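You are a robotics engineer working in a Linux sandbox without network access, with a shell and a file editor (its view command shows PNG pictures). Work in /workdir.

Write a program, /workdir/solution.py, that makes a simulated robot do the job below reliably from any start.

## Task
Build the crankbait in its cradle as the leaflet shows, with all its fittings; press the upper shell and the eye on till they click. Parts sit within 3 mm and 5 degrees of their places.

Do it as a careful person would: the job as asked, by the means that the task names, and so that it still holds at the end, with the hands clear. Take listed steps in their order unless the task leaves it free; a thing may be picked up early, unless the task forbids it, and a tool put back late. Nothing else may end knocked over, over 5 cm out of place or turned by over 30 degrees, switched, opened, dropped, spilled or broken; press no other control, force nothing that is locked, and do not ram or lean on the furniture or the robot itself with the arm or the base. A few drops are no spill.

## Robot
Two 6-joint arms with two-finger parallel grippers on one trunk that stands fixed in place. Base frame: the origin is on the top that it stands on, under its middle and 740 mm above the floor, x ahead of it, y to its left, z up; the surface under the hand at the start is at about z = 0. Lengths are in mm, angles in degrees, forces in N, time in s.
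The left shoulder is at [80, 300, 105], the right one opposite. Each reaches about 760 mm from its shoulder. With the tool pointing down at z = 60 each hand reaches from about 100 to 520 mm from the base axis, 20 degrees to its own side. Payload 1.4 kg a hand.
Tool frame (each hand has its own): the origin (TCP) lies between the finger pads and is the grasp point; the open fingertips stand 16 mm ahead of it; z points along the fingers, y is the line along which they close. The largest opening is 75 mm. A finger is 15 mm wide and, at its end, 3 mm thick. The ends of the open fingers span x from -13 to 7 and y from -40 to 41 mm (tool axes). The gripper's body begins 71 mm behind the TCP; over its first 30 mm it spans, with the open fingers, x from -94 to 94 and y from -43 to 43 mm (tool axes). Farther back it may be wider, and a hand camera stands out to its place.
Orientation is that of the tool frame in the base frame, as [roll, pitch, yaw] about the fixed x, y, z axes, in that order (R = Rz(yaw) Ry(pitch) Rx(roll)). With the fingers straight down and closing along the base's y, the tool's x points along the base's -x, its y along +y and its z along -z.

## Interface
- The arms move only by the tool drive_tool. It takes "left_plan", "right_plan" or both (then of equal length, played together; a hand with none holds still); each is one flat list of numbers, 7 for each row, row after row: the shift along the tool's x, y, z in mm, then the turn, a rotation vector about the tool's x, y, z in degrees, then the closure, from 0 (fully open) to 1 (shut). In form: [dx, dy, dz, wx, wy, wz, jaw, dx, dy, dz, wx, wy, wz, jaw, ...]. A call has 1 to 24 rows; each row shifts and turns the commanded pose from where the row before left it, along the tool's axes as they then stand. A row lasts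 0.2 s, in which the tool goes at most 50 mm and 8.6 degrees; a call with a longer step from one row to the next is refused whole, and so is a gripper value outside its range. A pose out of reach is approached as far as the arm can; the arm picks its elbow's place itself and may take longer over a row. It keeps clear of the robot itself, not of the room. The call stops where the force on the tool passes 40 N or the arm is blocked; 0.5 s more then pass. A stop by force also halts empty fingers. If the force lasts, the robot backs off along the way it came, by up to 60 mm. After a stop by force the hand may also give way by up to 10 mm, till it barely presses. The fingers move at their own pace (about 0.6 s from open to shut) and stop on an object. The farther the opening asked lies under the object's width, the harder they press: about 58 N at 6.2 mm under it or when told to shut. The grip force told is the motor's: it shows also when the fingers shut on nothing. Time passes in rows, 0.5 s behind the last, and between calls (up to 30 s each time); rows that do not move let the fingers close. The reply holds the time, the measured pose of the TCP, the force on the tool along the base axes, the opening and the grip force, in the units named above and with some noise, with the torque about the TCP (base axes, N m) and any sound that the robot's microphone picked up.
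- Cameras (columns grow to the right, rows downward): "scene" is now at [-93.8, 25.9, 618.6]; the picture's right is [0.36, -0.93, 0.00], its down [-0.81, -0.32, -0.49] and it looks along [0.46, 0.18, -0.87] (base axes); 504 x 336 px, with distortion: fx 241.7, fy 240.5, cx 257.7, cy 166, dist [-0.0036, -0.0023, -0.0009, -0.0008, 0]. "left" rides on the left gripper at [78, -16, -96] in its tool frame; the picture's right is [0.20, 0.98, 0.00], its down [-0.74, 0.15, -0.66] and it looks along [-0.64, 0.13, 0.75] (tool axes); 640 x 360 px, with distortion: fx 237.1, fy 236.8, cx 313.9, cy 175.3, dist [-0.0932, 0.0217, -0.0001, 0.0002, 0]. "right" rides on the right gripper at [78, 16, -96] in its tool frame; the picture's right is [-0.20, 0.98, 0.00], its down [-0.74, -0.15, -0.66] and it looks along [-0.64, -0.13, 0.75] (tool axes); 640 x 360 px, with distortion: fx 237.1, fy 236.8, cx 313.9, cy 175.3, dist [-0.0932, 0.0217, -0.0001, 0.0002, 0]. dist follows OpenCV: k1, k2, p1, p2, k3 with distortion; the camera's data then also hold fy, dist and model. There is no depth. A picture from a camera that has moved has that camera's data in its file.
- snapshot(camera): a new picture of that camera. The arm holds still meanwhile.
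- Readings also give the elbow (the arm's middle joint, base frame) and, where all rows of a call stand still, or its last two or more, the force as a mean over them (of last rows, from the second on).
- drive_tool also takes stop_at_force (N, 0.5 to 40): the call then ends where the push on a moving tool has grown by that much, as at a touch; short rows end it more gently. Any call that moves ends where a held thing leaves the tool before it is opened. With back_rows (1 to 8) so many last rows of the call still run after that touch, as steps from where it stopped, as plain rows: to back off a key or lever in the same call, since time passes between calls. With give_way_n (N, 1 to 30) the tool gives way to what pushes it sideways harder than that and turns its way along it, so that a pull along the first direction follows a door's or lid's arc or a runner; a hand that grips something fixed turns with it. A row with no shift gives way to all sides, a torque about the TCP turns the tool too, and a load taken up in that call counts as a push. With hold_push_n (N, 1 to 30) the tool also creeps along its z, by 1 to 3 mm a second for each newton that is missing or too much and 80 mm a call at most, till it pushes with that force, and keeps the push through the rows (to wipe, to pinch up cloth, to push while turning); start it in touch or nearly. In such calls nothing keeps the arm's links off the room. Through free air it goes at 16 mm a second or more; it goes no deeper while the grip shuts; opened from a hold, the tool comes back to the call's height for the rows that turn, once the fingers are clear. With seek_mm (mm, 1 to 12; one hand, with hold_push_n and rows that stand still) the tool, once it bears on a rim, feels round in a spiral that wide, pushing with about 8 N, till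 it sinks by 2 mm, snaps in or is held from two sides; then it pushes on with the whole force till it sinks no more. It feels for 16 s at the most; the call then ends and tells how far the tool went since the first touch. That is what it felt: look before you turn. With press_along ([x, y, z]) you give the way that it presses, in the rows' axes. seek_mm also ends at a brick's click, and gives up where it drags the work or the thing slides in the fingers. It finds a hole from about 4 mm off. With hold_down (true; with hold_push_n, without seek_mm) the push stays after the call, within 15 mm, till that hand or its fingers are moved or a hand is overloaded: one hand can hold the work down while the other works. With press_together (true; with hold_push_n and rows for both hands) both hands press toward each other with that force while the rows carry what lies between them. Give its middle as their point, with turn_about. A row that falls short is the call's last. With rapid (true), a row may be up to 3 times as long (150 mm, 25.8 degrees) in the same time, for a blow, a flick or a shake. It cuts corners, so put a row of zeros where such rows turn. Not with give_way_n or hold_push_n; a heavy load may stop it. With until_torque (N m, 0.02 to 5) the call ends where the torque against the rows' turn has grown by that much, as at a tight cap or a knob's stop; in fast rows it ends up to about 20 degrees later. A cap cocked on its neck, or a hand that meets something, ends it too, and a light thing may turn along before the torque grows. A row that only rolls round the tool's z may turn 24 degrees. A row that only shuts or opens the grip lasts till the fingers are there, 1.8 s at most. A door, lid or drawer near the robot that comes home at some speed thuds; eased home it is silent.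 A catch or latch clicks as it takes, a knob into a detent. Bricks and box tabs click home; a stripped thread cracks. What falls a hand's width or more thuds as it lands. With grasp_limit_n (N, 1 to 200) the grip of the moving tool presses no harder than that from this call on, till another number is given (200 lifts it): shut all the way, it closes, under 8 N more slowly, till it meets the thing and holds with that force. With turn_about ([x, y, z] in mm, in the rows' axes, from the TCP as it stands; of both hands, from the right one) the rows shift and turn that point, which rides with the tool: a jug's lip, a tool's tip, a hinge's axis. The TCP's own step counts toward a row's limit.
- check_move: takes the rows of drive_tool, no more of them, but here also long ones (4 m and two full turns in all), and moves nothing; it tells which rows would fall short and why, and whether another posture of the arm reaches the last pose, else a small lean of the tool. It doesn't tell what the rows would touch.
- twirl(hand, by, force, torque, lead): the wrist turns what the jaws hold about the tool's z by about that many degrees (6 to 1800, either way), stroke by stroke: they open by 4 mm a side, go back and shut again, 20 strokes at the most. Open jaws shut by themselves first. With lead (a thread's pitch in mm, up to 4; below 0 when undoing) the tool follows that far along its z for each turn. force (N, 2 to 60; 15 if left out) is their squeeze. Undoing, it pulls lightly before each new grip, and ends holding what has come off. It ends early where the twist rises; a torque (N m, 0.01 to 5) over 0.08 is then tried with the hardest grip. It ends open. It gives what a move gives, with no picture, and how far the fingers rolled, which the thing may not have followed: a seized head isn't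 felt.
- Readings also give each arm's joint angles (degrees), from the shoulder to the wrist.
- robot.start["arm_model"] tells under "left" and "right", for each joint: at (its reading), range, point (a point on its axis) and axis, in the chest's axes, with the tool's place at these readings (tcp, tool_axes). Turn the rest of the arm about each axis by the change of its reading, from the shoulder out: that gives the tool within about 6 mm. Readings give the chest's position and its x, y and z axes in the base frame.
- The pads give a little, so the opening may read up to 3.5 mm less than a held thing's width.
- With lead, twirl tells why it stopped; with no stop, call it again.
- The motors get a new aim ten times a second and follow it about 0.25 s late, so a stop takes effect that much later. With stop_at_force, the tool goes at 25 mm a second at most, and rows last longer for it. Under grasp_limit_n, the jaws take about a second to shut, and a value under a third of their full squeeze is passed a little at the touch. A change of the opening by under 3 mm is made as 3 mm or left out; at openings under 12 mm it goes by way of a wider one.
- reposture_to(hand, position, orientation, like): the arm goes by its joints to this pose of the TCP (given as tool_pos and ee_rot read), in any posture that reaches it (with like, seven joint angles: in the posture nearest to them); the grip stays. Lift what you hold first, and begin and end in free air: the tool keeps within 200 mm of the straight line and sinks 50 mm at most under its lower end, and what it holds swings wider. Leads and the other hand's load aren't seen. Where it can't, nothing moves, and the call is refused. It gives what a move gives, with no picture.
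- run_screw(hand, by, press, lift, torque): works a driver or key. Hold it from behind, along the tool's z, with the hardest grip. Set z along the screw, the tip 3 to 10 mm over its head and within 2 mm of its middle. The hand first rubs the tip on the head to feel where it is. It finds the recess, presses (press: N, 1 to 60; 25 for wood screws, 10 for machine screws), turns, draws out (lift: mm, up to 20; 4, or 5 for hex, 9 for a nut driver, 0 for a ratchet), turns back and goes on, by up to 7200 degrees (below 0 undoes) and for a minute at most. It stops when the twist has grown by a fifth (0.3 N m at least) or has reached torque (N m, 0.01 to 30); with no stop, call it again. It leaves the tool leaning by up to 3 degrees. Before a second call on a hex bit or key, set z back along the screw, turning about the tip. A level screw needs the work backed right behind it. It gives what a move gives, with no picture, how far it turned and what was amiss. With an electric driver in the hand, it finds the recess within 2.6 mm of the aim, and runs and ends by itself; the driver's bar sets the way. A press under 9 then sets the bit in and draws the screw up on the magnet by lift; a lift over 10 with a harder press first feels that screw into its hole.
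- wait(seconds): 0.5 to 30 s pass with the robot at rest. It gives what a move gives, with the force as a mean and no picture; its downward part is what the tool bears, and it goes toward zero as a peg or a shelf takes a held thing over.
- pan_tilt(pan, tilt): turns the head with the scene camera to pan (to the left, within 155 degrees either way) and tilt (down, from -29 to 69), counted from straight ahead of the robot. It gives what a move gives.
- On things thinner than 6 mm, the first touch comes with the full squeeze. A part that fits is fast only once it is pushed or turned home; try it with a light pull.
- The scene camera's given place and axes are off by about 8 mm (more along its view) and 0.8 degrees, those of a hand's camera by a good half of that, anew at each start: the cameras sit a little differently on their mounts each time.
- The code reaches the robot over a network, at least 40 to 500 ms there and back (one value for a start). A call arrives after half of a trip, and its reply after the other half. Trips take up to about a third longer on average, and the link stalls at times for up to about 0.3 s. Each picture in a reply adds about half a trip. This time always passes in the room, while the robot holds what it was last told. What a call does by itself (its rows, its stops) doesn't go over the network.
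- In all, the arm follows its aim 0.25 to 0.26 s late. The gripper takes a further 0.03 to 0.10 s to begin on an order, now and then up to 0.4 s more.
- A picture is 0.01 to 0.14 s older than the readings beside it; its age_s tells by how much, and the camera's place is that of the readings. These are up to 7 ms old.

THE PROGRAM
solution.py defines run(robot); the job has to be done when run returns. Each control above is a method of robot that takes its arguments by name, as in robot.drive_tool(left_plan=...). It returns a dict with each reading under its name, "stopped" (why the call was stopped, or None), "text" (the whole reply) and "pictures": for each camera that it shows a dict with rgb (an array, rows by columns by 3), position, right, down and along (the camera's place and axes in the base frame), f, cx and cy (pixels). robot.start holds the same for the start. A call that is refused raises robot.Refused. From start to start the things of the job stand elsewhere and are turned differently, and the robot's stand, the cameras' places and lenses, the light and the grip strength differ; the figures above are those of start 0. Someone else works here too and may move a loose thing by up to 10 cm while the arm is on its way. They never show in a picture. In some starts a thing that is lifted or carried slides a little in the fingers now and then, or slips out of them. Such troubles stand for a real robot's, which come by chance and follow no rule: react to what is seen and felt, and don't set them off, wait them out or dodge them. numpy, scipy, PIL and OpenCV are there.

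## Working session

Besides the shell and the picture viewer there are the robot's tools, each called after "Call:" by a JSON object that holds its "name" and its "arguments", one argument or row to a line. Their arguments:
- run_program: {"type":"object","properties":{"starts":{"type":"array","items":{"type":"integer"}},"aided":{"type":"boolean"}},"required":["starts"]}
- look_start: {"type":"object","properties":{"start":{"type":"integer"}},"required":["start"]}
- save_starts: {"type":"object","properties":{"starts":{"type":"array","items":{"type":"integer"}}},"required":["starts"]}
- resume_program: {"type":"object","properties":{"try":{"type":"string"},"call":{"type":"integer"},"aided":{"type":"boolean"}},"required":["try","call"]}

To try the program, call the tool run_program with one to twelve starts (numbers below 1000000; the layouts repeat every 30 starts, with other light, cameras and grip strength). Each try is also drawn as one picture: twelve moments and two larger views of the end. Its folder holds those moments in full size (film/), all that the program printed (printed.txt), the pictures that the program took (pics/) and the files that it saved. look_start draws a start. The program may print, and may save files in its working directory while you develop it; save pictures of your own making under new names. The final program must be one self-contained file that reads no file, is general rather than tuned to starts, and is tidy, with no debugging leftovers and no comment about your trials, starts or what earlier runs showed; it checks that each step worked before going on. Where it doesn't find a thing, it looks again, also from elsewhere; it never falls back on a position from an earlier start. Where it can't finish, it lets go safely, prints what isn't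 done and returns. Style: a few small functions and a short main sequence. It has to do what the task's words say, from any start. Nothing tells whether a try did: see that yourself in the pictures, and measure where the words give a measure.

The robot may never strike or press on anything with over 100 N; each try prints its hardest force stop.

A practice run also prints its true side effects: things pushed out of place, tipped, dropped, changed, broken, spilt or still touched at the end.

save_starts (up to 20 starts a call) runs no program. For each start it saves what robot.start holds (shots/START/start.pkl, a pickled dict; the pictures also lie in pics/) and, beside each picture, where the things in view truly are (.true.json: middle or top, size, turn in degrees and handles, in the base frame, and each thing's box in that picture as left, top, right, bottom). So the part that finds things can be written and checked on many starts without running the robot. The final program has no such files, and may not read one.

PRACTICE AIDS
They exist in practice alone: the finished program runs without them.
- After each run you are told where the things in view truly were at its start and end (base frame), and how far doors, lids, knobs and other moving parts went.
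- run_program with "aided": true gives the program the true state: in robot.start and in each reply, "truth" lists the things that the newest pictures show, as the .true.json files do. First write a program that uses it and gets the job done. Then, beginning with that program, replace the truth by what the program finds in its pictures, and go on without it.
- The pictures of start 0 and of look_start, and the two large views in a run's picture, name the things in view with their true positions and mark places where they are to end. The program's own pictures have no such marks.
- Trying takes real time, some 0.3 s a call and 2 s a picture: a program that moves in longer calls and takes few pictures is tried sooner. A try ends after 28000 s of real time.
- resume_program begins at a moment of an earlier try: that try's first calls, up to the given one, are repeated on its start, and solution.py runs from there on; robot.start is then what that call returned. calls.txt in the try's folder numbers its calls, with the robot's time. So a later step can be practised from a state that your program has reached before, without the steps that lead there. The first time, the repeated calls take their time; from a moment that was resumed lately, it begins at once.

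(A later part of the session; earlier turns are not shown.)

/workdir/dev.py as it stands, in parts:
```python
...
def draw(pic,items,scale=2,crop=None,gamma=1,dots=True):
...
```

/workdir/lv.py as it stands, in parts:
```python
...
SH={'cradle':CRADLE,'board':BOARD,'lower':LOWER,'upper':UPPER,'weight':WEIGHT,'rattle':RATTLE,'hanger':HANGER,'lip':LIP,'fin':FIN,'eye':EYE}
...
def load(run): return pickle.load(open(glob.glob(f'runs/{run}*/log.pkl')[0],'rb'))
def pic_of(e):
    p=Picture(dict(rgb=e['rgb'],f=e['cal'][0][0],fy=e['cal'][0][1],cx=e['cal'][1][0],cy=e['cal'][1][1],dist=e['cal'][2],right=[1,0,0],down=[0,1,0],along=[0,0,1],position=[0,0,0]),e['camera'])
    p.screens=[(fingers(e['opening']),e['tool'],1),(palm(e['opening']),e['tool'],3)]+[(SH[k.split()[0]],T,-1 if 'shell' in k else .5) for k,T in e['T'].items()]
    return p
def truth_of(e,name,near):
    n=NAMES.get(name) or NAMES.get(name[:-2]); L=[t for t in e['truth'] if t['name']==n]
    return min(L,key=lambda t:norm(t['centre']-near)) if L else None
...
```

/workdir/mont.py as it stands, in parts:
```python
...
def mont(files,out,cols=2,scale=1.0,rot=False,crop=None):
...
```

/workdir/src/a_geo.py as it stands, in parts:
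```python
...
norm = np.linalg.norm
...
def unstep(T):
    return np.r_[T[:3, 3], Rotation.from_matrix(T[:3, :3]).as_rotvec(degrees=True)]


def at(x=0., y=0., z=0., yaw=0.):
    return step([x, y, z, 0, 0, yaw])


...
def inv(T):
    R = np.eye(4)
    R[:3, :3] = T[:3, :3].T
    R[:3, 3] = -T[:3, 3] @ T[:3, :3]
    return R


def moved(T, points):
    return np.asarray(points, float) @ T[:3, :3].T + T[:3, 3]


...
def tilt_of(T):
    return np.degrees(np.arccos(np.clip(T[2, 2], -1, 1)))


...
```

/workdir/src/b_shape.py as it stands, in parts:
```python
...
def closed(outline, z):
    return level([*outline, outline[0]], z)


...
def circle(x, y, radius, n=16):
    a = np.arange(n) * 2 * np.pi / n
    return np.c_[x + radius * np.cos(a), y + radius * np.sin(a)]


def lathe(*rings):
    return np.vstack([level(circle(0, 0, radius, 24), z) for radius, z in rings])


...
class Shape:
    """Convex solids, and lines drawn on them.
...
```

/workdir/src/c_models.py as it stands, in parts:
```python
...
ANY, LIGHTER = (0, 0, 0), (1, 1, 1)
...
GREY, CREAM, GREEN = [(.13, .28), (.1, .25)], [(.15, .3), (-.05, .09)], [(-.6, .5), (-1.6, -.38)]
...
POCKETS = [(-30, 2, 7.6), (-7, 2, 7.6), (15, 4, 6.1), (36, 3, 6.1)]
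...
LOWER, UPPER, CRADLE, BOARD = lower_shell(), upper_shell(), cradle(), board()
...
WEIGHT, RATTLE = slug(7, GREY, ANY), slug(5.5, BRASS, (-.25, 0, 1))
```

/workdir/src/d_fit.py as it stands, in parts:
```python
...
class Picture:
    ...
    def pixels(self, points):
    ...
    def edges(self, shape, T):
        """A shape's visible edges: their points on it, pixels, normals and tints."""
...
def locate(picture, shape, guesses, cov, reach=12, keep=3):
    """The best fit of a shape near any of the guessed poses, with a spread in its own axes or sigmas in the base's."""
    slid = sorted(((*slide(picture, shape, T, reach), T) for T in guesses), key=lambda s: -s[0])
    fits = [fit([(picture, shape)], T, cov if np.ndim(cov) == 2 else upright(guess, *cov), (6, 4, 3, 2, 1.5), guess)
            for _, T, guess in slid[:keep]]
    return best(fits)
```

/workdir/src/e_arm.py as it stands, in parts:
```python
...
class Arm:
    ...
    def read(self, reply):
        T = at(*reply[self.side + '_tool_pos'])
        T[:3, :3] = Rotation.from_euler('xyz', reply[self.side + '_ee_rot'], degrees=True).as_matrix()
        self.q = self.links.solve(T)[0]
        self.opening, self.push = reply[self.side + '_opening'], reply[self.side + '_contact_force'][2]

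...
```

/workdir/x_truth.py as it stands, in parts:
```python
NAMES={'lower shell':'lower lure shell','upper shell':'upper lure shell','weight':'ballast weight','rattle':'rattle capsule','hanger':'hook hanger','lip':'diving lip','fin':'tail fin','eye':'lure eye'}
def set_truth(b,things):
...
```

View /workdir/v/a.png

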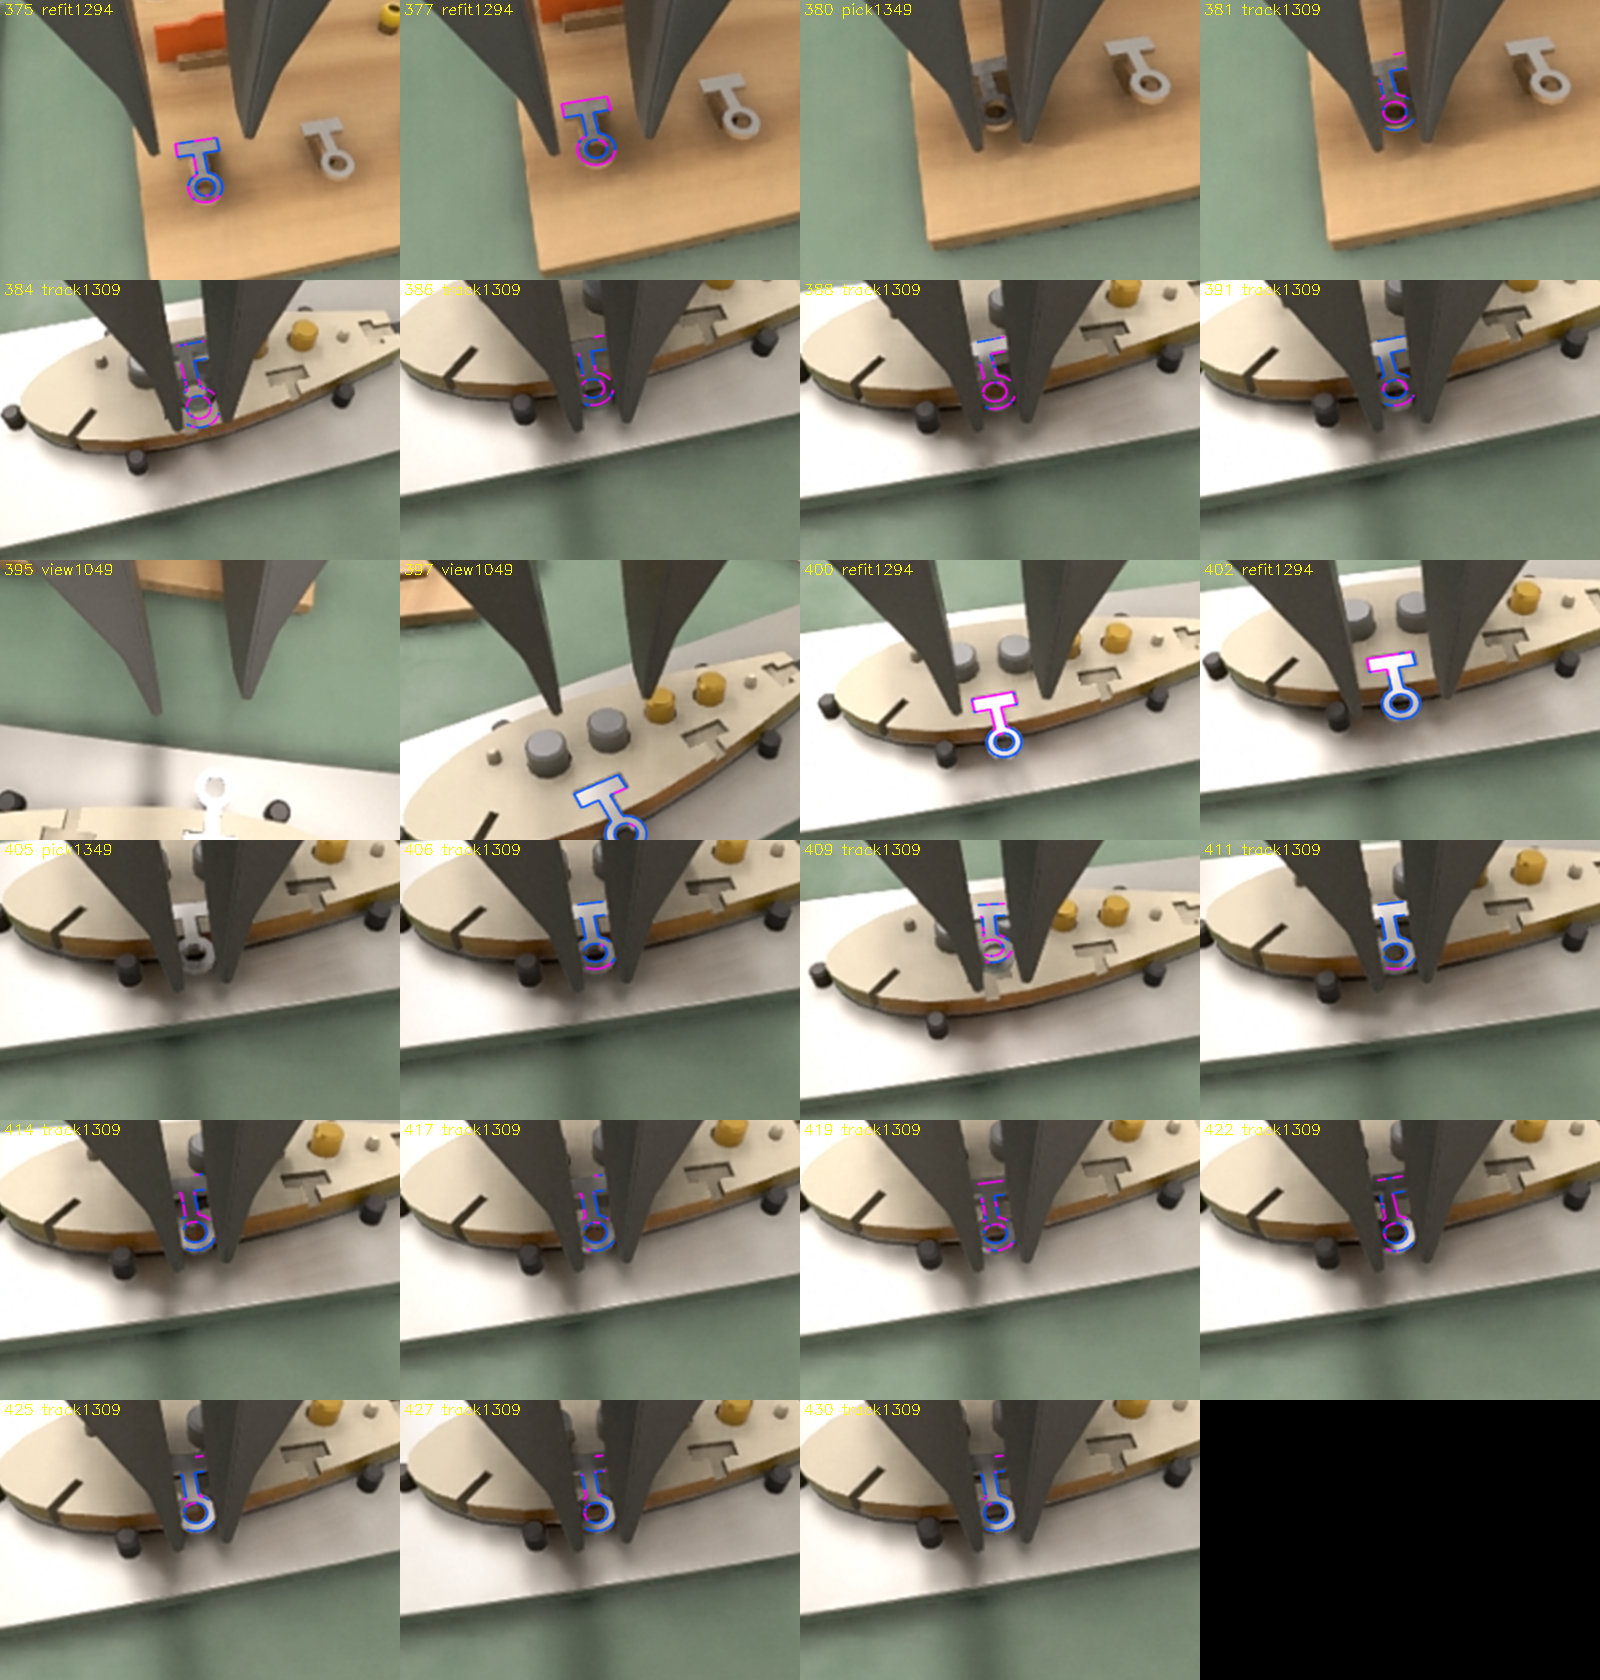

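```bash
cd /workdir && python3 lv.py 016_start3 625 702 c | cut -c1-170 | grep -v "^ *#.*drive_tool.* 1[0-9] t" | tail -52
```

```text
#639 hanger 1 pick1349<advance r tip [326.3 -70.8  22.9] o10.8 F0.7 cbl 
#640 hanger 1 track1309<pick r tip [326.3 -70.9  23. ] o10.8 F0.7 cbl fit [327.5 -49.4  23.5] y-4.3 t1.8 s0.77 n94 true [320, -65, 22] y-6 t1
     #641 drive_tool right 7 t 1648.9 [330.6, -86.7, 52.6] F [-0.2, -0.2, -1.7] open 0.0 21.8 stopped in row 2 (right hand): the held thing left the tool; the commanded p
     #642 drive_tool right 7 t 1651.1 [331.9, -87.9, 93.1] F [0.5, 0.0, 0.6] open 0.0 22.3 
     #643 drive_tool right 7 t 1654.1 [310.5, -42.9, 96.8] F [0.9, -0.5, 1.3] open 0.0 22.0 
#644 hanger 1 view1049<examine r tip [305.  -34.7  74.4] o0.0 F1.3 clu fit [476.    8.   10.2] y0.5 t5.7 s0.24 n166 true [321, -64, 22] y-4 t13
     #645 drive_tool right 24 t 1665.3 [297.5, -90.9, 78.5] F [0.9, 1.9, 1.4] open 0.0 22.0 
     #646 drive_tool right 5 t 1667.1 [323.3, -93.6, 69.5] F [0.1, -0.5, 0.8] open 0.0 22.7 
#647 hanger 1 view1049<examine r tip [330.4 -81.   54.1] o0.0 F0.8 cbl fit [328.7 -47.4  21.4] y-3.0 t10.9 s0.99 n89 true [321, -64, 22] y-4 t13
     #648 drive_tool right 5 t 1672.1 [318.7, -103.6, 46.3] F [3.9, 1.7, 0.7] open 0.0 21.9 
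#649 hanger 1 view1049<examine r tip [326.6 -90.6  38.4] o0.0 F0.7 cbl fit [328.4 -46.5  23. ] y-2.7 t11.3 s0.51 n166 true [321, -64, 22] y-4 t13
     #650 drive_tool right 1 t 1676.3 [317.9, -104.1, 45.8] F [1.8, 1.3, -0.4] open 24.1 0.0 
     #651 drive_tool right 24 t 1682.1 [325.9, -86.7, 86.1] F [-2.8, -3.0, -1.7] open 24.1 0.1 
     #652 drive_tool right 1 t 1683.0 [328.1, -84.4, 74.5] F [-1.0, -1.6, -1.1] open 24.1 0.0 
#653 hanger 1 refit1294<pick r tip [325.  -67.4  59.2] o24.1 F-1.1 clh fit [328.3 -45.7  22.9] y-2.1 t12.4 s0.93 n166 true [321, -64, 22] y-4 t13
#656 hanger 1 refit1294<pick r tip [326.2 -64.3  36.7] o24.1 F-1.4 clh fit [328.4 -45.8  23.2] y-2.6 t12.5 s0.96 n166 true [321, -64, 22] y-4 t13
     #657 drive_tool right 7 t 1695.6 [328.9, -82.1, 33.3] F [-0.8, 0.0, 0.2] open 24.1 0.0 
     #658 drive_tool right 1 t 1697.0 [329.4, -82.2, 33.3] F [-0.8, 0.1, 0.1] open 11.2 36.9 
#659 hanger 1 pick1349<advance r tip [326.4 -64.7  18.4] o11.2 F0.1 clh 
#660 hanger 1 track1309<pick r tip [326.2 -64.6  18.5] o11.2 F0.1 cl fit [328.8 -45.6  23.9] y-8.1 t14.1 s0.81 n101 true [320, -63, 23] y-10 t14
     #661 drive_tool right 7 t 1702.2 [329.4, -82.3, 70.0] F [-2.6, -1.4, -1.4] open 11.2 37.3 
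     #662 drive_tool right 6 t 1706.7 [201.4, -29.3, 46.0] F [-0.4, -3.0, 0.5] open 11.2 37.3 
#663 hanger 1 track1309<set_down r tip [190.3 -16.7  22.2] o11.2 F0.5 cl fit [189.1   6.3  24.8] y3.4 t11.0 s0.33 n91 true [183, -12, 25] y-2 t2
#665 hanger 1 track1309<set_down r tip [189.  -19.1   5. ] o11.2 F-1.0 cl fit [188.9   0.7   5.6] y-0.2 t0.6 s0.76 n100 true [182, -14, 7] y-2 t2
     #667 drive_tool right 1 t 1718.1 [201.0, -32.7, 23.3] F [0.6, 0.8, -0.2] open 23.1 0.2 
     #668 drive_tool right 7 t 1720.2 [201.2, -33.9, 59.5] F [-0.5, -2.2, -1.4] open 23.1 0.1 
     #669 drive_tool right 4 t 1722.9 [191.2, -2.5, 54.4] F [-0.1, 0.9, 0.8] open 23.1 0.1 
#670 hanger 1 view1049<examine r tip [179.1   8.6  31.4] o23.1 F0.8 clhu fit [189.6  -0.6  -0. ] y-0.2 t0.7 s0.82 n166 true [183, -15, 1] y-1 t0
#672 hanger 1 view1049<examine r tip [214.2 -12.7  25. ] o23.1 F-0.2 bhfue fit [190.   -0.4  -0.4] y-0.3 t0.5 s1.00 n166 true [183, -15, 1] y-1 t0
     #673 drive_tool right 1 t 1735.0 [217.5, -30.5, 44.8] F [1.3, 1.3, 0.1] open 23.1 0.1 
#675 hanger 1 refit1294<pick r tip [192.5 -19.7  36.8] o23.1 F0.3 clh fit [189.5  -0.6  -0. ] y0.3 t0.0 s0.62 n166 true [183, -15, 1] y-1 t0
#677 hanger 1 refit1294<pick r tip [188.1 -18.8  19.1] o23.1 F-0.1 clh fit [189.8  -0.6  -0. ] y-0.2 t0.0 s0.77 n166 true [183, -15, 1] y-1 t0
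     #678 drive_tool right 6 t 1747.0 [198.5, -33.0, 20.1] F [0.1, 1.9, -0.5] open 23.1 0.2 
     #679 drive_tool right 1 t 1748.3 [198.9, -33.2, 20.0] F [-0.6, -0.6, -0.1] open 10.8 36.6 
#680 hanger 1 pick1349<advance r tip [189.4 -16.9   1.7] o10.8 F-0.1 clh 
#681 hanger 1 track1309<pick r tip [189.2 -16.9   1.8] o10.8 F-0.1 cl fit [189.1  -0.5  -0. ] y-0.4 t0.6 s1.00 n97 true [182, -15, 1] y-2 t0
     #682 drive_tool right 7 t 1753.4 [199.3, -32.6, 56.9] F [0.6, 0.4, -0.6] open 10.8 35.7 
     #683 drive_tool right 1 t 1756.7 [201.3, -29.8, 45.6] F [-0.1, -0.4, 0.8] open 10.8 36.2 
#684 hanger 1 track1309<set_down r tip [190.8 -13.1  27.7] o10.8 F0.8 cl fit [190.7   3.2  26.3] y0.0 t0.8 s0.81 n97 true [184, -11, 27] y-1 t1
#686 hanger 1 track1309<set_down r tip [190.2 -17.    6.5] o10.8 F-0.2 cl fit [190.   -0.7   4.8] y0.2 t0.3 s0.94 n96 true [183, -15, 6] y-1 t0
     #688 drive_tool right 1 t 1767.3 [199.9, -31.2, 20.1] F [0.3, 0.2, -0.7] open 23.1 0.0 
     #689 drive_tool right 7 t 1769.4 [201.0, -30.6, 56.5] F [-0.2, -0.1, 0.3] open 23.1 0.2 
     #690 drive_tool right 5 t 1772.3 [190.0, 2.2, 51.7] F [-1.1, -3.5, -2.3] open 23.1 0.3 
#691 hanger 1 view1049<examine r tip [177.8  14.1  28.3] o23.1 F-2.3 chu fit [189.8   1.2   0.1] y0.3 t2.0 s0.84 n166 true [182, -13, 1] y-1 t0
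#693 hanger 1 view1049<examine r tip [214.7  -7.8  35.8] o23.1 F0.7 cbhfue fit [190.2   1.8  -1.1] y-0.4 t0.8 s0.99 n166 true [182, -13, 1] y-1 t0
     #694 drive_tool right 1 t 1784.0 [217.9, -26.3, 54.6] F [0.5, -0.2, 0.2] open 23.1 0.1 
#696 hanger 1 refit1294<pick r tip [193.2 -16.1  35.9] o23.1 F0.0 clh fit [189.4   1.8  -0. ] y0.0 t0.0 s0.62 n166 true [182, -13, 1] y-1 t0
#698 hanger 1 refit1294<pick r tip [189.1 -14.4  18.5] o23.1 F0.1 clh fit [189.5   1.9  -0. ] y-0.5 t0.0 s0.87 n166 true [182, -13, 1] y-1 t0
     #699 drive_tool right 6 t 1795.6 [197.6, -33.0, 20.4] F [-1.2, -1.8, 0.2] open 23.1 0.1 
     #700 drive_tool right 1 t 1796.9 [198.1, -32.9, 22.1] F [-2.1, -1.7, -0.6] open 0.0 19.8 stopped in row 1 (right hand): the held thing left the tool; the commanded p
     #701 drive_tool right 1 t 1798.1 [197.8, -32.8, 22.1] F [-0.6, -0.2, 0.7] open 11.9 0.0 
     #702 drive_tool right 7 t 1800.3 [198.5, -32.7, 58.1] F [-0.7, -0.2, 0.4] open 11.9 0.1 
```

```bash
cd /workdir && cat > sl.py <<'E'
"""sl.py RUN: true in-hand place of the held part at each look (gauge from the cradle)"""
from lv import *
L=load(sys.argv[1]); last=None; G=None
for e in L:
    if e['kind']!='look' or not e['where'].startswith('track'): continue
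    c=[t for t in e['truth'] if t['name']=='lure cradle']
    if c: G=e['T']['cradle']@inv(at(*c[0]['centre'][:2],0,c[0]['yaw'])@at(-12))
    t=truth_of(e,e['tag'],e['tool'][:3,3])
    if t is None or G is None or 'pick' in e['where']: 
        if 'pick' in e['where']: print('\n#%d'%e['n'],e['tag'],end=': '); last=None
        continue
    p=moved(inv(e['tool'])@G,t['centre'])
    if last is None or norm(p-last)>1.6: print('#%d'%e['n'],p.round(1),end=' '); last=p
E
python3 sl.py 016_start3; echo; python3 sl.py 016_start9
```

```text
#72 lower shell: #75 [-16.3  -1.5   9.7] #84 [-15.4   0.2   9.9] 
#104 weight 1: #108 [ 7.   0.1 10. ] 
#220 weight 2: #223 [ 1.2  0.2 18.4] 
#259 rattle 1: #262 [ 2.   0.2 22.6] 
#328 rattle 2: #331 [ 3.5  0.2 19.6] #338 [ 2.7 -1.3 19.1] 
#354 rattle 2: #357 [ 3.8  0.5 17.7] #364 [ 1.7  0.4 18. ] 
#381 hanger 1: #384 [-10.6   0.2  13.3] 
#406 hanger 1: #409 [-12.   -0.   16.6] #414 [-11.8   0.4  15. ] 
#469 hanger 1: #472 [-6.3  0.1 18.2] #494 [-6.3  0.4 16.4] 
#529 hanger 1: #532 [-4.9  1.6 17.1] 
#550 hanger 1: #553 [-5.9  0.4 18. ] #568 [-6.7  0.4 16.5] #579 [-6.2 -0.3 15.1] #585 [-6.2 -1.9 14.9] 
#601 hanger 1: #604 [-6.3  0.1 18.4] #625 [-6.7  0.5 16.7] 
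#640 hanger 1: 
#660 hanger 1: #663 [-7.1  0.4 13.1] 
#681 hanger 1: #684 [-3.9  0.8 17.7] 
#716 hanger 1: #719 [-4.5  1.  17.3] 

#68 lower shell: #71 [ 1.5  0.5 11.3] #73 [-1.3 -0.  10.8] 
#100 weight 1: #103 [-0.9  0.3 17.9] 
#175 weight 1: #179 [-3.5 -0.2 21.3] 
#359 weight 1: #362 [ 9.  1. 21.] #365 [ 9.5  0.9 19. ] 
#403 weight 2: #406 [ 0.4  0.4 19.5] 
#457 weight 2: #460 [-4.4  0.8 19.3] 
#499 rattle 1: #502 [-0.   0.1 17.5] 
#567 rattle 1: #570 [ 2.1  0.7 15.4] #573 [ 3.3  2.  15. ] 
#589 rattle 1: #592 [-1.2 -0.1 18.2] 
#633 rattle 1: #636 [10.3 -0.2 12.8] 
#691 rattle 1: 
```

```bash
cd /workdir && cat > w1.py <<'E'
from lv import *
ims=[]
for run in sys.argv[1].split(','):
    L=load(run); k=0
    for e in L:
        if e['kind']!='look' or not e['tag'].startswith(sys.argv[2]) or e['tag'] not in e['T']: continue
        k+=1
        if k%int(sys.argv[3]): continue
        fits=[f for f in e['fits'] if f[0] and f[0][0].lower()==e['tag'].split(' ')[0]]
        T=fits[-1][1] if fits else e['T'][e['tag']]
        p=pic_of(e); c=p.pixels(moved(T,SH[sys.argv[2]].middle)); im=draw(p,[],3,(c,56,56),1)
        cv2.putText(im,'%d'%e['n'],(3,14),0,.5,(0,255,255),1); ims.append(im)
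mont(ims[:45],'v/a.png',9)
E
python3 w1.py 016_start9,016_start3 weight 6
```

```text
(no output)
```

View /workdir/v/a.png

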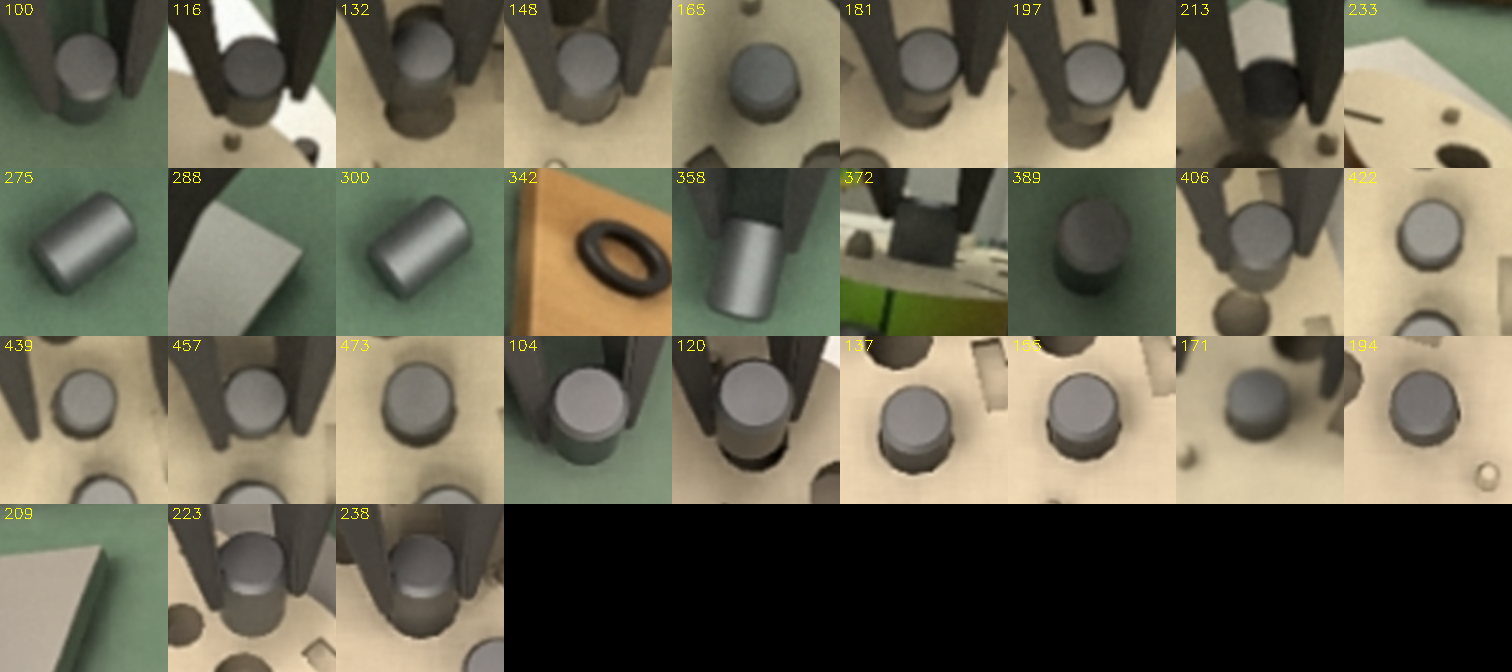

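```bash
cd /workdir && cat > tm.py <<'E'
from lv import *
L=load(sys.argv[1]); t=0; rows=0; n=0; pics=0
for e in L:
    if e['kind']=='drive_tool':
        n+=1; rows+=len(e['kw'].get('left_plan') or e['kw'].get('right_plan'))//7; t=e['r']['clock']
    pics+=e['kind']=='snapshot'
print('clock',t,'calls',n,'rows',rows,'row time',rows*.2+n*.5,'pics',pics)
E
python3 tm.py 016_start3; sed -n 100,112p runs/016_start3/calls.txt; nproc; free -m
```

```text
clock 1855.8 calls 448 rows 4044 row time 1032.8000000000002 pics 277
100 272.9 s snapshot
101 276.0 s drive_tool
102 277.9 s drive_tool
103 278.1 s snapshot
104 278.9 s snapshot
105 281.5 s drive_tool
106 287.5 s drive_tool
107 290.9 s drive_tool
108 291.2 s snapshot
109 295.4 s drive_tool
110 295.7 s snapshot
111 300.0 s drive_tool
112 300.3 s snapshot
2
               total        used        free      shared  buff/cache   available
Mem:            3984         404        3122          13         682        3580
Swap:              0           0           0
```

```bash
cd /workdir && cat > w2.py <<'E'
"""weight model variants on logged pictures where the weight is truly seated or stands on the mat"""
from lv import *
def model(r,z,tint,sil):
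    rim=circle(0,0,r,24)
    return Shape(GREY,[lathe((6,0),(7,1),(7,19),(6,20))],sil,[(closed(rim,z),tint),(closed(rim[::-1],20-z),tint)],.8)
cases=[]
for run in('016_start9','016_start3','013'):
    for e in load(run):
        if e['kind']!='look' or 'where' not in e or not e['where'].startswith(('view','refit')): continue
        c=[t for t in e['truth'] if t['name']=='lure cradle']
        if not c or 'cradle' not in e['seen']: continue
        G=e['T']['cradle']@inv(at(*c[0]['centre'][:2],0,c[0]['yaw'])@at(-12))
        for t in e['truth']:
            if t['name']=='ballast weight' and t['centre'][2]==23 and t['tilt']<4 and 'lower shell' in e['T']:
                Ts=[e['T']['lower shell']@at(x,y,-11) for x,y,r in POCKETS[:2]]; T=min(Ts,key=lambda T:norm(T[:2,3]-moved(G,t['centre'])[:2]))
                p=pic_of(e); p.screens=[s for s in p.screens if s[0] is not WEIGHT]
                if norm(T[:3,3]-p.eye)<190 and len(p.edges(WEIGHT,T)[0])>45 and abs(T[:2,3]-moved(G,t['centre'])[:2]).max()<4: cases.append((p,T))
print(len(cases)); cases=cases[::len(cases)//60+1]
for name,S in [('old',WEIGHT)]+[((r,z,t,s),model(r,z,t,s)) for r,z in[(7,19),(6.6,19.5),(6,20)] for t in[(-.5,-.5,-1)] for s in(ANY,LIGHTER)]:
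    R=[]
    for p,T in cases:
        f=locate(p,S,[T],(.5,.5,2,.1,.1,1),3); g=locate(p,S,[T],(5,5,5,6,6,8),8)
        R.append([f.score,*unstep(inv(T)@f.T)[:3],g.score,tilt_of(g.T)])
    R=np.array(R); print(name,'mean',R.mean(0),'sd',R.std(0),'min',R[:,0].min().round(2))
E
python3 w2.py
```

```text
126
old mean [ 0.56 -0.28  0.17 -0.61  0.62  7.8 ] sd [0.07 0.43 0.45 1.42 0.15 4.04] min 0.38
(7, 19, (-0.5, -0.5, -1), (0, 0, 0)) mean [ 0.54 -0.19  0.06 -0.18  0.52  7.36] sd [0.07 0.51 0.55 1.5  0.17 5.92] min 0.4
(7, 19, (-0.5, -0.5, -1), (1, 1, 1)) mean [ 0.47 -0.17  0.06  0.61  0.51  9.13] sd [0.08 0.45 0.54 1.41 0.13 5.42] min 0.28
(6.6, 19.5, (-0.5, -0.5, -1), (0, 0, 0)) mean [ 0.54 -0.31  0.14 -0.32  0.56  7.1 ] sd [0.06 0.45 0.53 1.65 0.11 4.12] min 0.4
(6.6, 19.5, (-0.5, -0.5, -1), (1, 1, 1)) mean [ 0.51 -0.29  0.12  0.63  0.57  8.19] sd [0.05 0.45 0.5  1.42 0.06 4.9 ] min 0.41
(6, 20, (-0.5, -0.5, -1), (0, 0, 0)) mean [ 0.63 -0.25  0.18 -0.04  0.7   7.36] sd [0.07 0.51 0.35 1.45 0.07 3.99] min 0.43
(6, 20, (-0.5, -0.5, -1), (1, 1, 1)) mean [ 0.61 -0.26  0.17  0.27  0.68  5.7 ] sd [0.07 0.52 0.38 1.5  0.07 3.04] min 0.43
```

```bash
cd /workdir && cat > w3.py <<'E'
src=open('w2.py').read(); exec(src[:src.index("for name,S in")])
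ims=[]
for S in (None,model(7,19,(-.5,-.5,-1),ANY),model(6,20,(-.5,-.5,-1),LIGHTER)):
    for p,T in cases[::6][:7]:
        c=p.pixels(moved(T,[0,0,15])); ims.append(draw(p,[(S,locate(p,S,[T],(.5,.5,2,.1,.1,1),3).T)] if S else [],6,(c,38,38)))
mont(ims,'v/a.png',7)
E
python3 w3.py
```

```text
126
```

View /workdir/v/a.png

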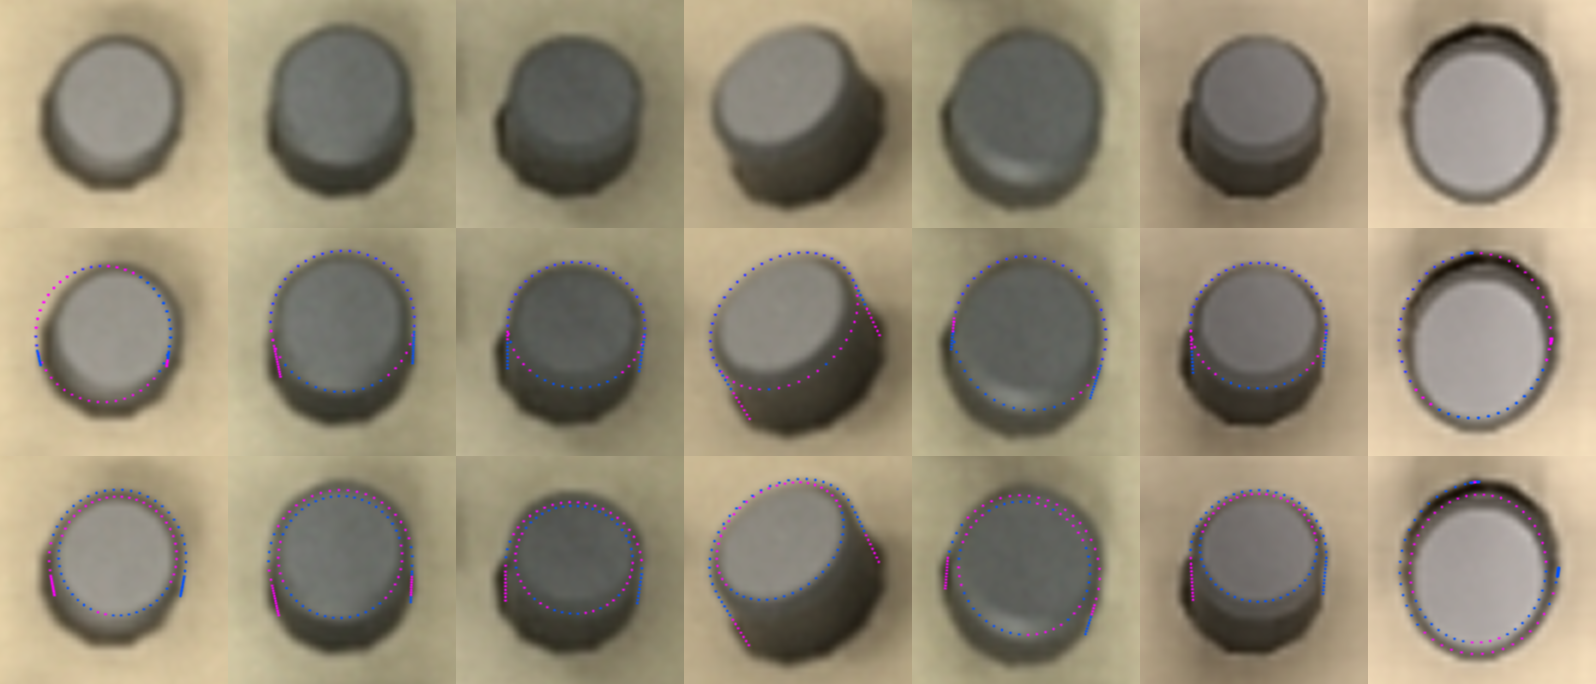

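```bash
cd /workdir && cat > w4.py <<'E'
src=open('w2.py').read(); exec(src[:src.index("for name,S in")])
def stub(r): return Shape(GREY,[lathe((r+.6,11),(r,19),(r-1,20))],LIGHTER,gap=.8)
S=stub(7); R=[]
for p,T in cases:
    p.screens=[s for s in p.screens if s[0] is not LOWER]
    f=locate(p,S,[T],(.5,.5,2,.1,.1,1),3); g=locate(p,S,[T],(3,3,3,3,3,8),8)
    R.append([f.score,*unstep(inv(T)@f.T)[:3],g.score,tilt_of(g.T)])
R=np.array(R); print('stub mean',R.mean(0),'sd',R.std(0),'min',R[:,0].min().round(2))
cases=[]
for run in('016_start9','016_start3'):
    for e in load(run):
        if e['kind']!='look' or not e['where'].startswith(('view','refit','pick')): continue
        c=[t for t in e['truth'] if t['name']=='lure cradle']
        if c and 'cradle' in e['T']: G=e['T']['cradle']@inv(at(*c[0]['centre'][:2],0,c[0]['yaw'])@at(-12))
        for t in e['truth']:
            if t['name']=='ballast weight' and t['centre'][2] in(10,22) and t['tilt']<2 and 'cradle' in e['T']:
                T=at(*moved(G,t['centre'])-(0,0,10)); p=pic_of(e); p.screens=[s for s in p.screens if s[0] is not WEIGHT]
                if norm(T[:3,3]-p.eye)<200 and len(p.edges(WEIGHT,T)[0])>60:
                    f=locate(p,WEIGHT,[T],(5,5,1,.1,.1,1),14)
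                    if f.score>.4: cases.append((p,f.T))
print(len(cases))
bare=lambda s:Shape(GREY,[lathe((6,0),(7,1),(7,19),(6,20))],s,gap=.8)
for name,S in [('old',WEIGHT),('bare',bare(ANY))]+[((r,z,t,s),model(r,z,t,s)) for r,z in[(7,19),(6,20),(5.8,20)] for t in[(-.5,-.5,-1),(-1,-1,-1)] for s in(ANY,)]:
    R=[]
    for p,T in cases:
        f=locate(p,S,[T],(2,2,2,.1,.1,1),3); g=locate(p,S,[T],(5,5,5,6,6,8),8)
        R.append([f.score,*unstep(inv(T)@f.T)[:3],g.score,tilt_of(g.T)])
    R=np.array(R); print(name,'mean',R.mean(0),'sd',R.std(0),'min',R[:,0].min().round(2))
ims=[]
for S in (None,bare(ANY),model(6,20,(-.5,-.5,-1),ANY)):
    for p,T in cases[::max(1,len(cases)//8)][:8]:
        c=p.pixels(moved(T,[0,0,10])); ims.append(draw(p,[(S,locate(p,S,[T],(2,2,2,.1,.1,1),3).T)] if S else [],4,(c,48,48)))
mont(ims,'v/a.png',8)
E
python3 w4.py
```

```text
126
stub mean [ 0.95 -0.01 -0.02  0.8   0.99  3.19] sd [0.05 0.22 0.16 1.16 0.02 1.42] min 0.81
25
old mean [ 0.66 -0.08 -0.01 -1.92  0.71  3.11] sd [0.09 0.49 0.71 2.21 0.09 1.32] min 0.51
bare mean [ 0.76 -0.04 -0.03 -2.81  0.82  4.22] sd [0.15 0.64 0.94 3.41 0.1  3.07] min 0.49
(7, 19, (-0.5, -0.5, -1), (0, 0, 0)) mean [ 0.69 -0.15 -0.1  -4.26  0.78  4.99] sd [0.1  0.89 1.19 3.2  0.07 2.65] min 0.51
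(7, 19, (-1, -1, -1), (0, 0, 0)) mean [ 0.69 -0.13 -0.05 -4.27  0.77  4.98] sd [0.1  0.86 1.21 3.21 0.07 2.64] min 0.51
(6, 20, (-0.5, -0.5, -1), (0, 0, 0)) mean [ 0.68 -0.14  0.1  -1.2   0.7   2.4 ] sd [0.13 0.53 0.99 2.74 0.12 1.73] min 0.43
(6, 20, (-1, -1, -1), (0, 0, 0)) mean [ 0.67 -0.11  0.   -0.99  0.71  2.6 ] sd [0.13 0.42 0.77 2.25 0.12 1.99] min 0.39
(5.8, 20, (-0.5, -0.5, -1), (0, 0, 0)) mean [ 0.7  -0.13  0.07 -0.74  0.68  2.88] sd [0.15 0.49 0.96 2.85 0.17 3.14] min 0.47
(5.8, 20, (-1, -1, -1), (0, 0, 0)) mean [ 0.7  -0.13  0.07 -0.74  0.7   2.41] sd [0.15 0.49 0.96 2.85 0.15 2.09] min 0.47
```

View /workdir/v/a.png

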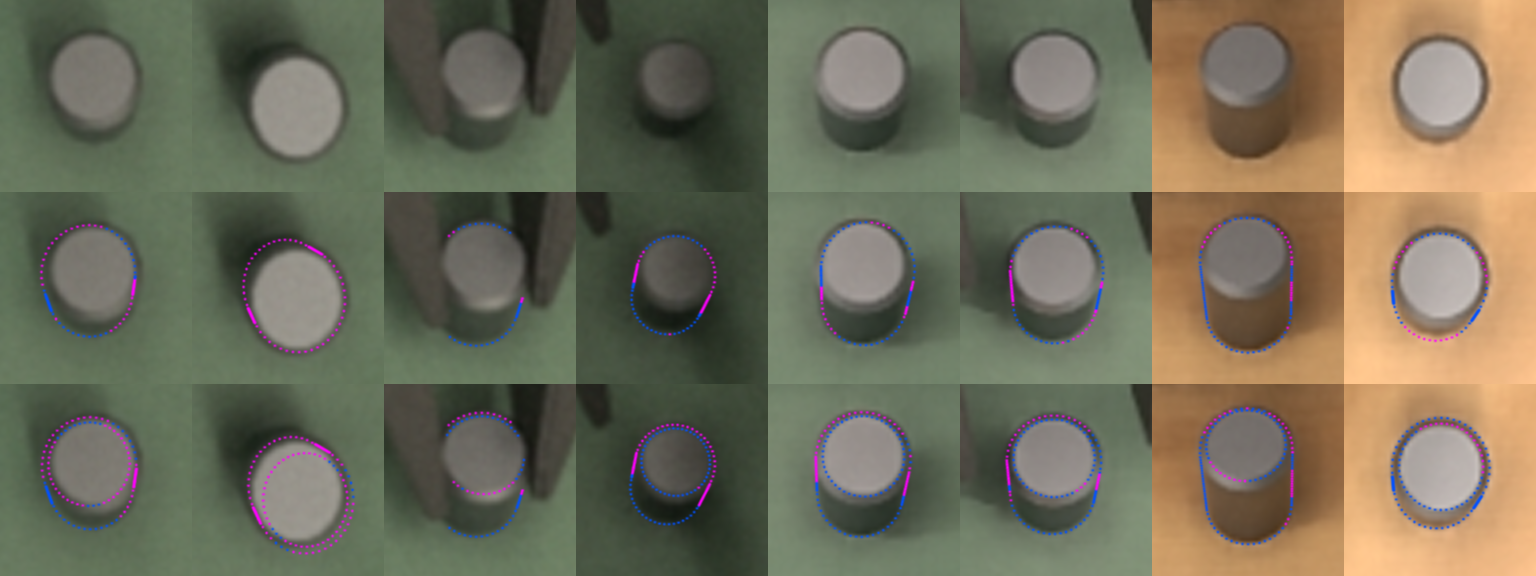

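```bash
cd /workdir && python3 - <<'E'
s=open('w4.py').read()
s=s.replace("for r,z in[(7,19),(6,20),(5.8,20)] for t in[(-.5,-.5,-1),(-1,-1,-1)] for s in(ANY,)]","for r,z in[(6,20),(5.8,20)] for t in[(-.5,-.5,-1),(-1,-1,-1)] for s in(LIGHTER,(.5,1,.2))]")
s=s.replace("for S in (None,bare(ANY),model(6,20,(-.5,-.5,-1),ANY))","for S in (model(5.8,20,(-1,-1,-1),LIGHTER),model(5.8,20,(-.5,-.5,-1),(.5,1,.2)))")
open('w4.py','w').write(s)
E
python3 w4.py
```

```text
126
stub mean [ 0.95 -0.01 -0.02  0.8   0.99  3.19] sd [0.05 0.22 0.16 1.16 0.02 1.42] min 0.81
25
old mean [ 0.66 -0.08 -0.01 -1.92  0.71  3.11] sd [0.09 0.49 0.71 2.21 0.09 1.32] min 0.51
bare mean [ 0.76 -0.04 -0.03 -2.81  0.82  4.22] sd [0.15 0.64 0.94 3.41 0.1  3.07] min 0.49
(6, 20, (-0.5, -0.5, -1), (1, 1, 1)) mean [ 0.67 -0.01 -0.07  0.63  0.7   3.16] sd [0.13 0.22 0.4  1.3  0.13 1.74] min 0.43
(6, 20, (-0.5, -0.5, -1), (0.5, 1, 0.2)) mean [ 0.68 -0.02 -0.07  0.66  0.7   3.12] sd [0.13 0.22 0.4  1.3  0.13 1.74] min 0.42
(6, 20, (-1, -1, -1), (1, 1, 1)) mean [ 0.67 -0.02 -0.08  0.65  0.7   3.16] sd [0.13 0.23 0.39 1.26 0.13 1.75] min 0.39
(6, 20, (-1, -1, -1), (0.5, 1, 0.2)) mean [ 0.68 -0.03 -0.07  0.67  0.7   3.13] sd [0.13 0.22 0.39 1.27 0.13 1.75] min 0.39
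(5.8, 20, (-0.5, -0.5, -1), (1, 1, 1)) mean [ 0.74 -0.01 -0.11  0.91  0.75  3.08] sd [0.16 0.22 0.29 0.94 0.16 2.37] min 0.44
(5.8, 20, (-0.5, -0.5, -1), (0.5, 1, 0.2)) mean [ 0.74 -0.01 -0.11  0.93  0.75  3.06] sd [0.16 0.22 0.29 0.94 0.16 2.36] min 0.44
(5.8, 20, (-1, -1, -1), (1, 1, 1)) mean [ 0.74 -0.01 -0.11  0.92  0.75  3.11] sd [0.16 0.22 0.29 0.94 0.16 2.36] min 0.44
(5.8, 20, (-1, -1, -1), (0.5, 1, 0.2)) mean [ 0.74 -0.01 -0.11  0.93  0.75  3.06] sd [0.16 0.22 0.29 0.94 0.16 2.33] min 0.44
```

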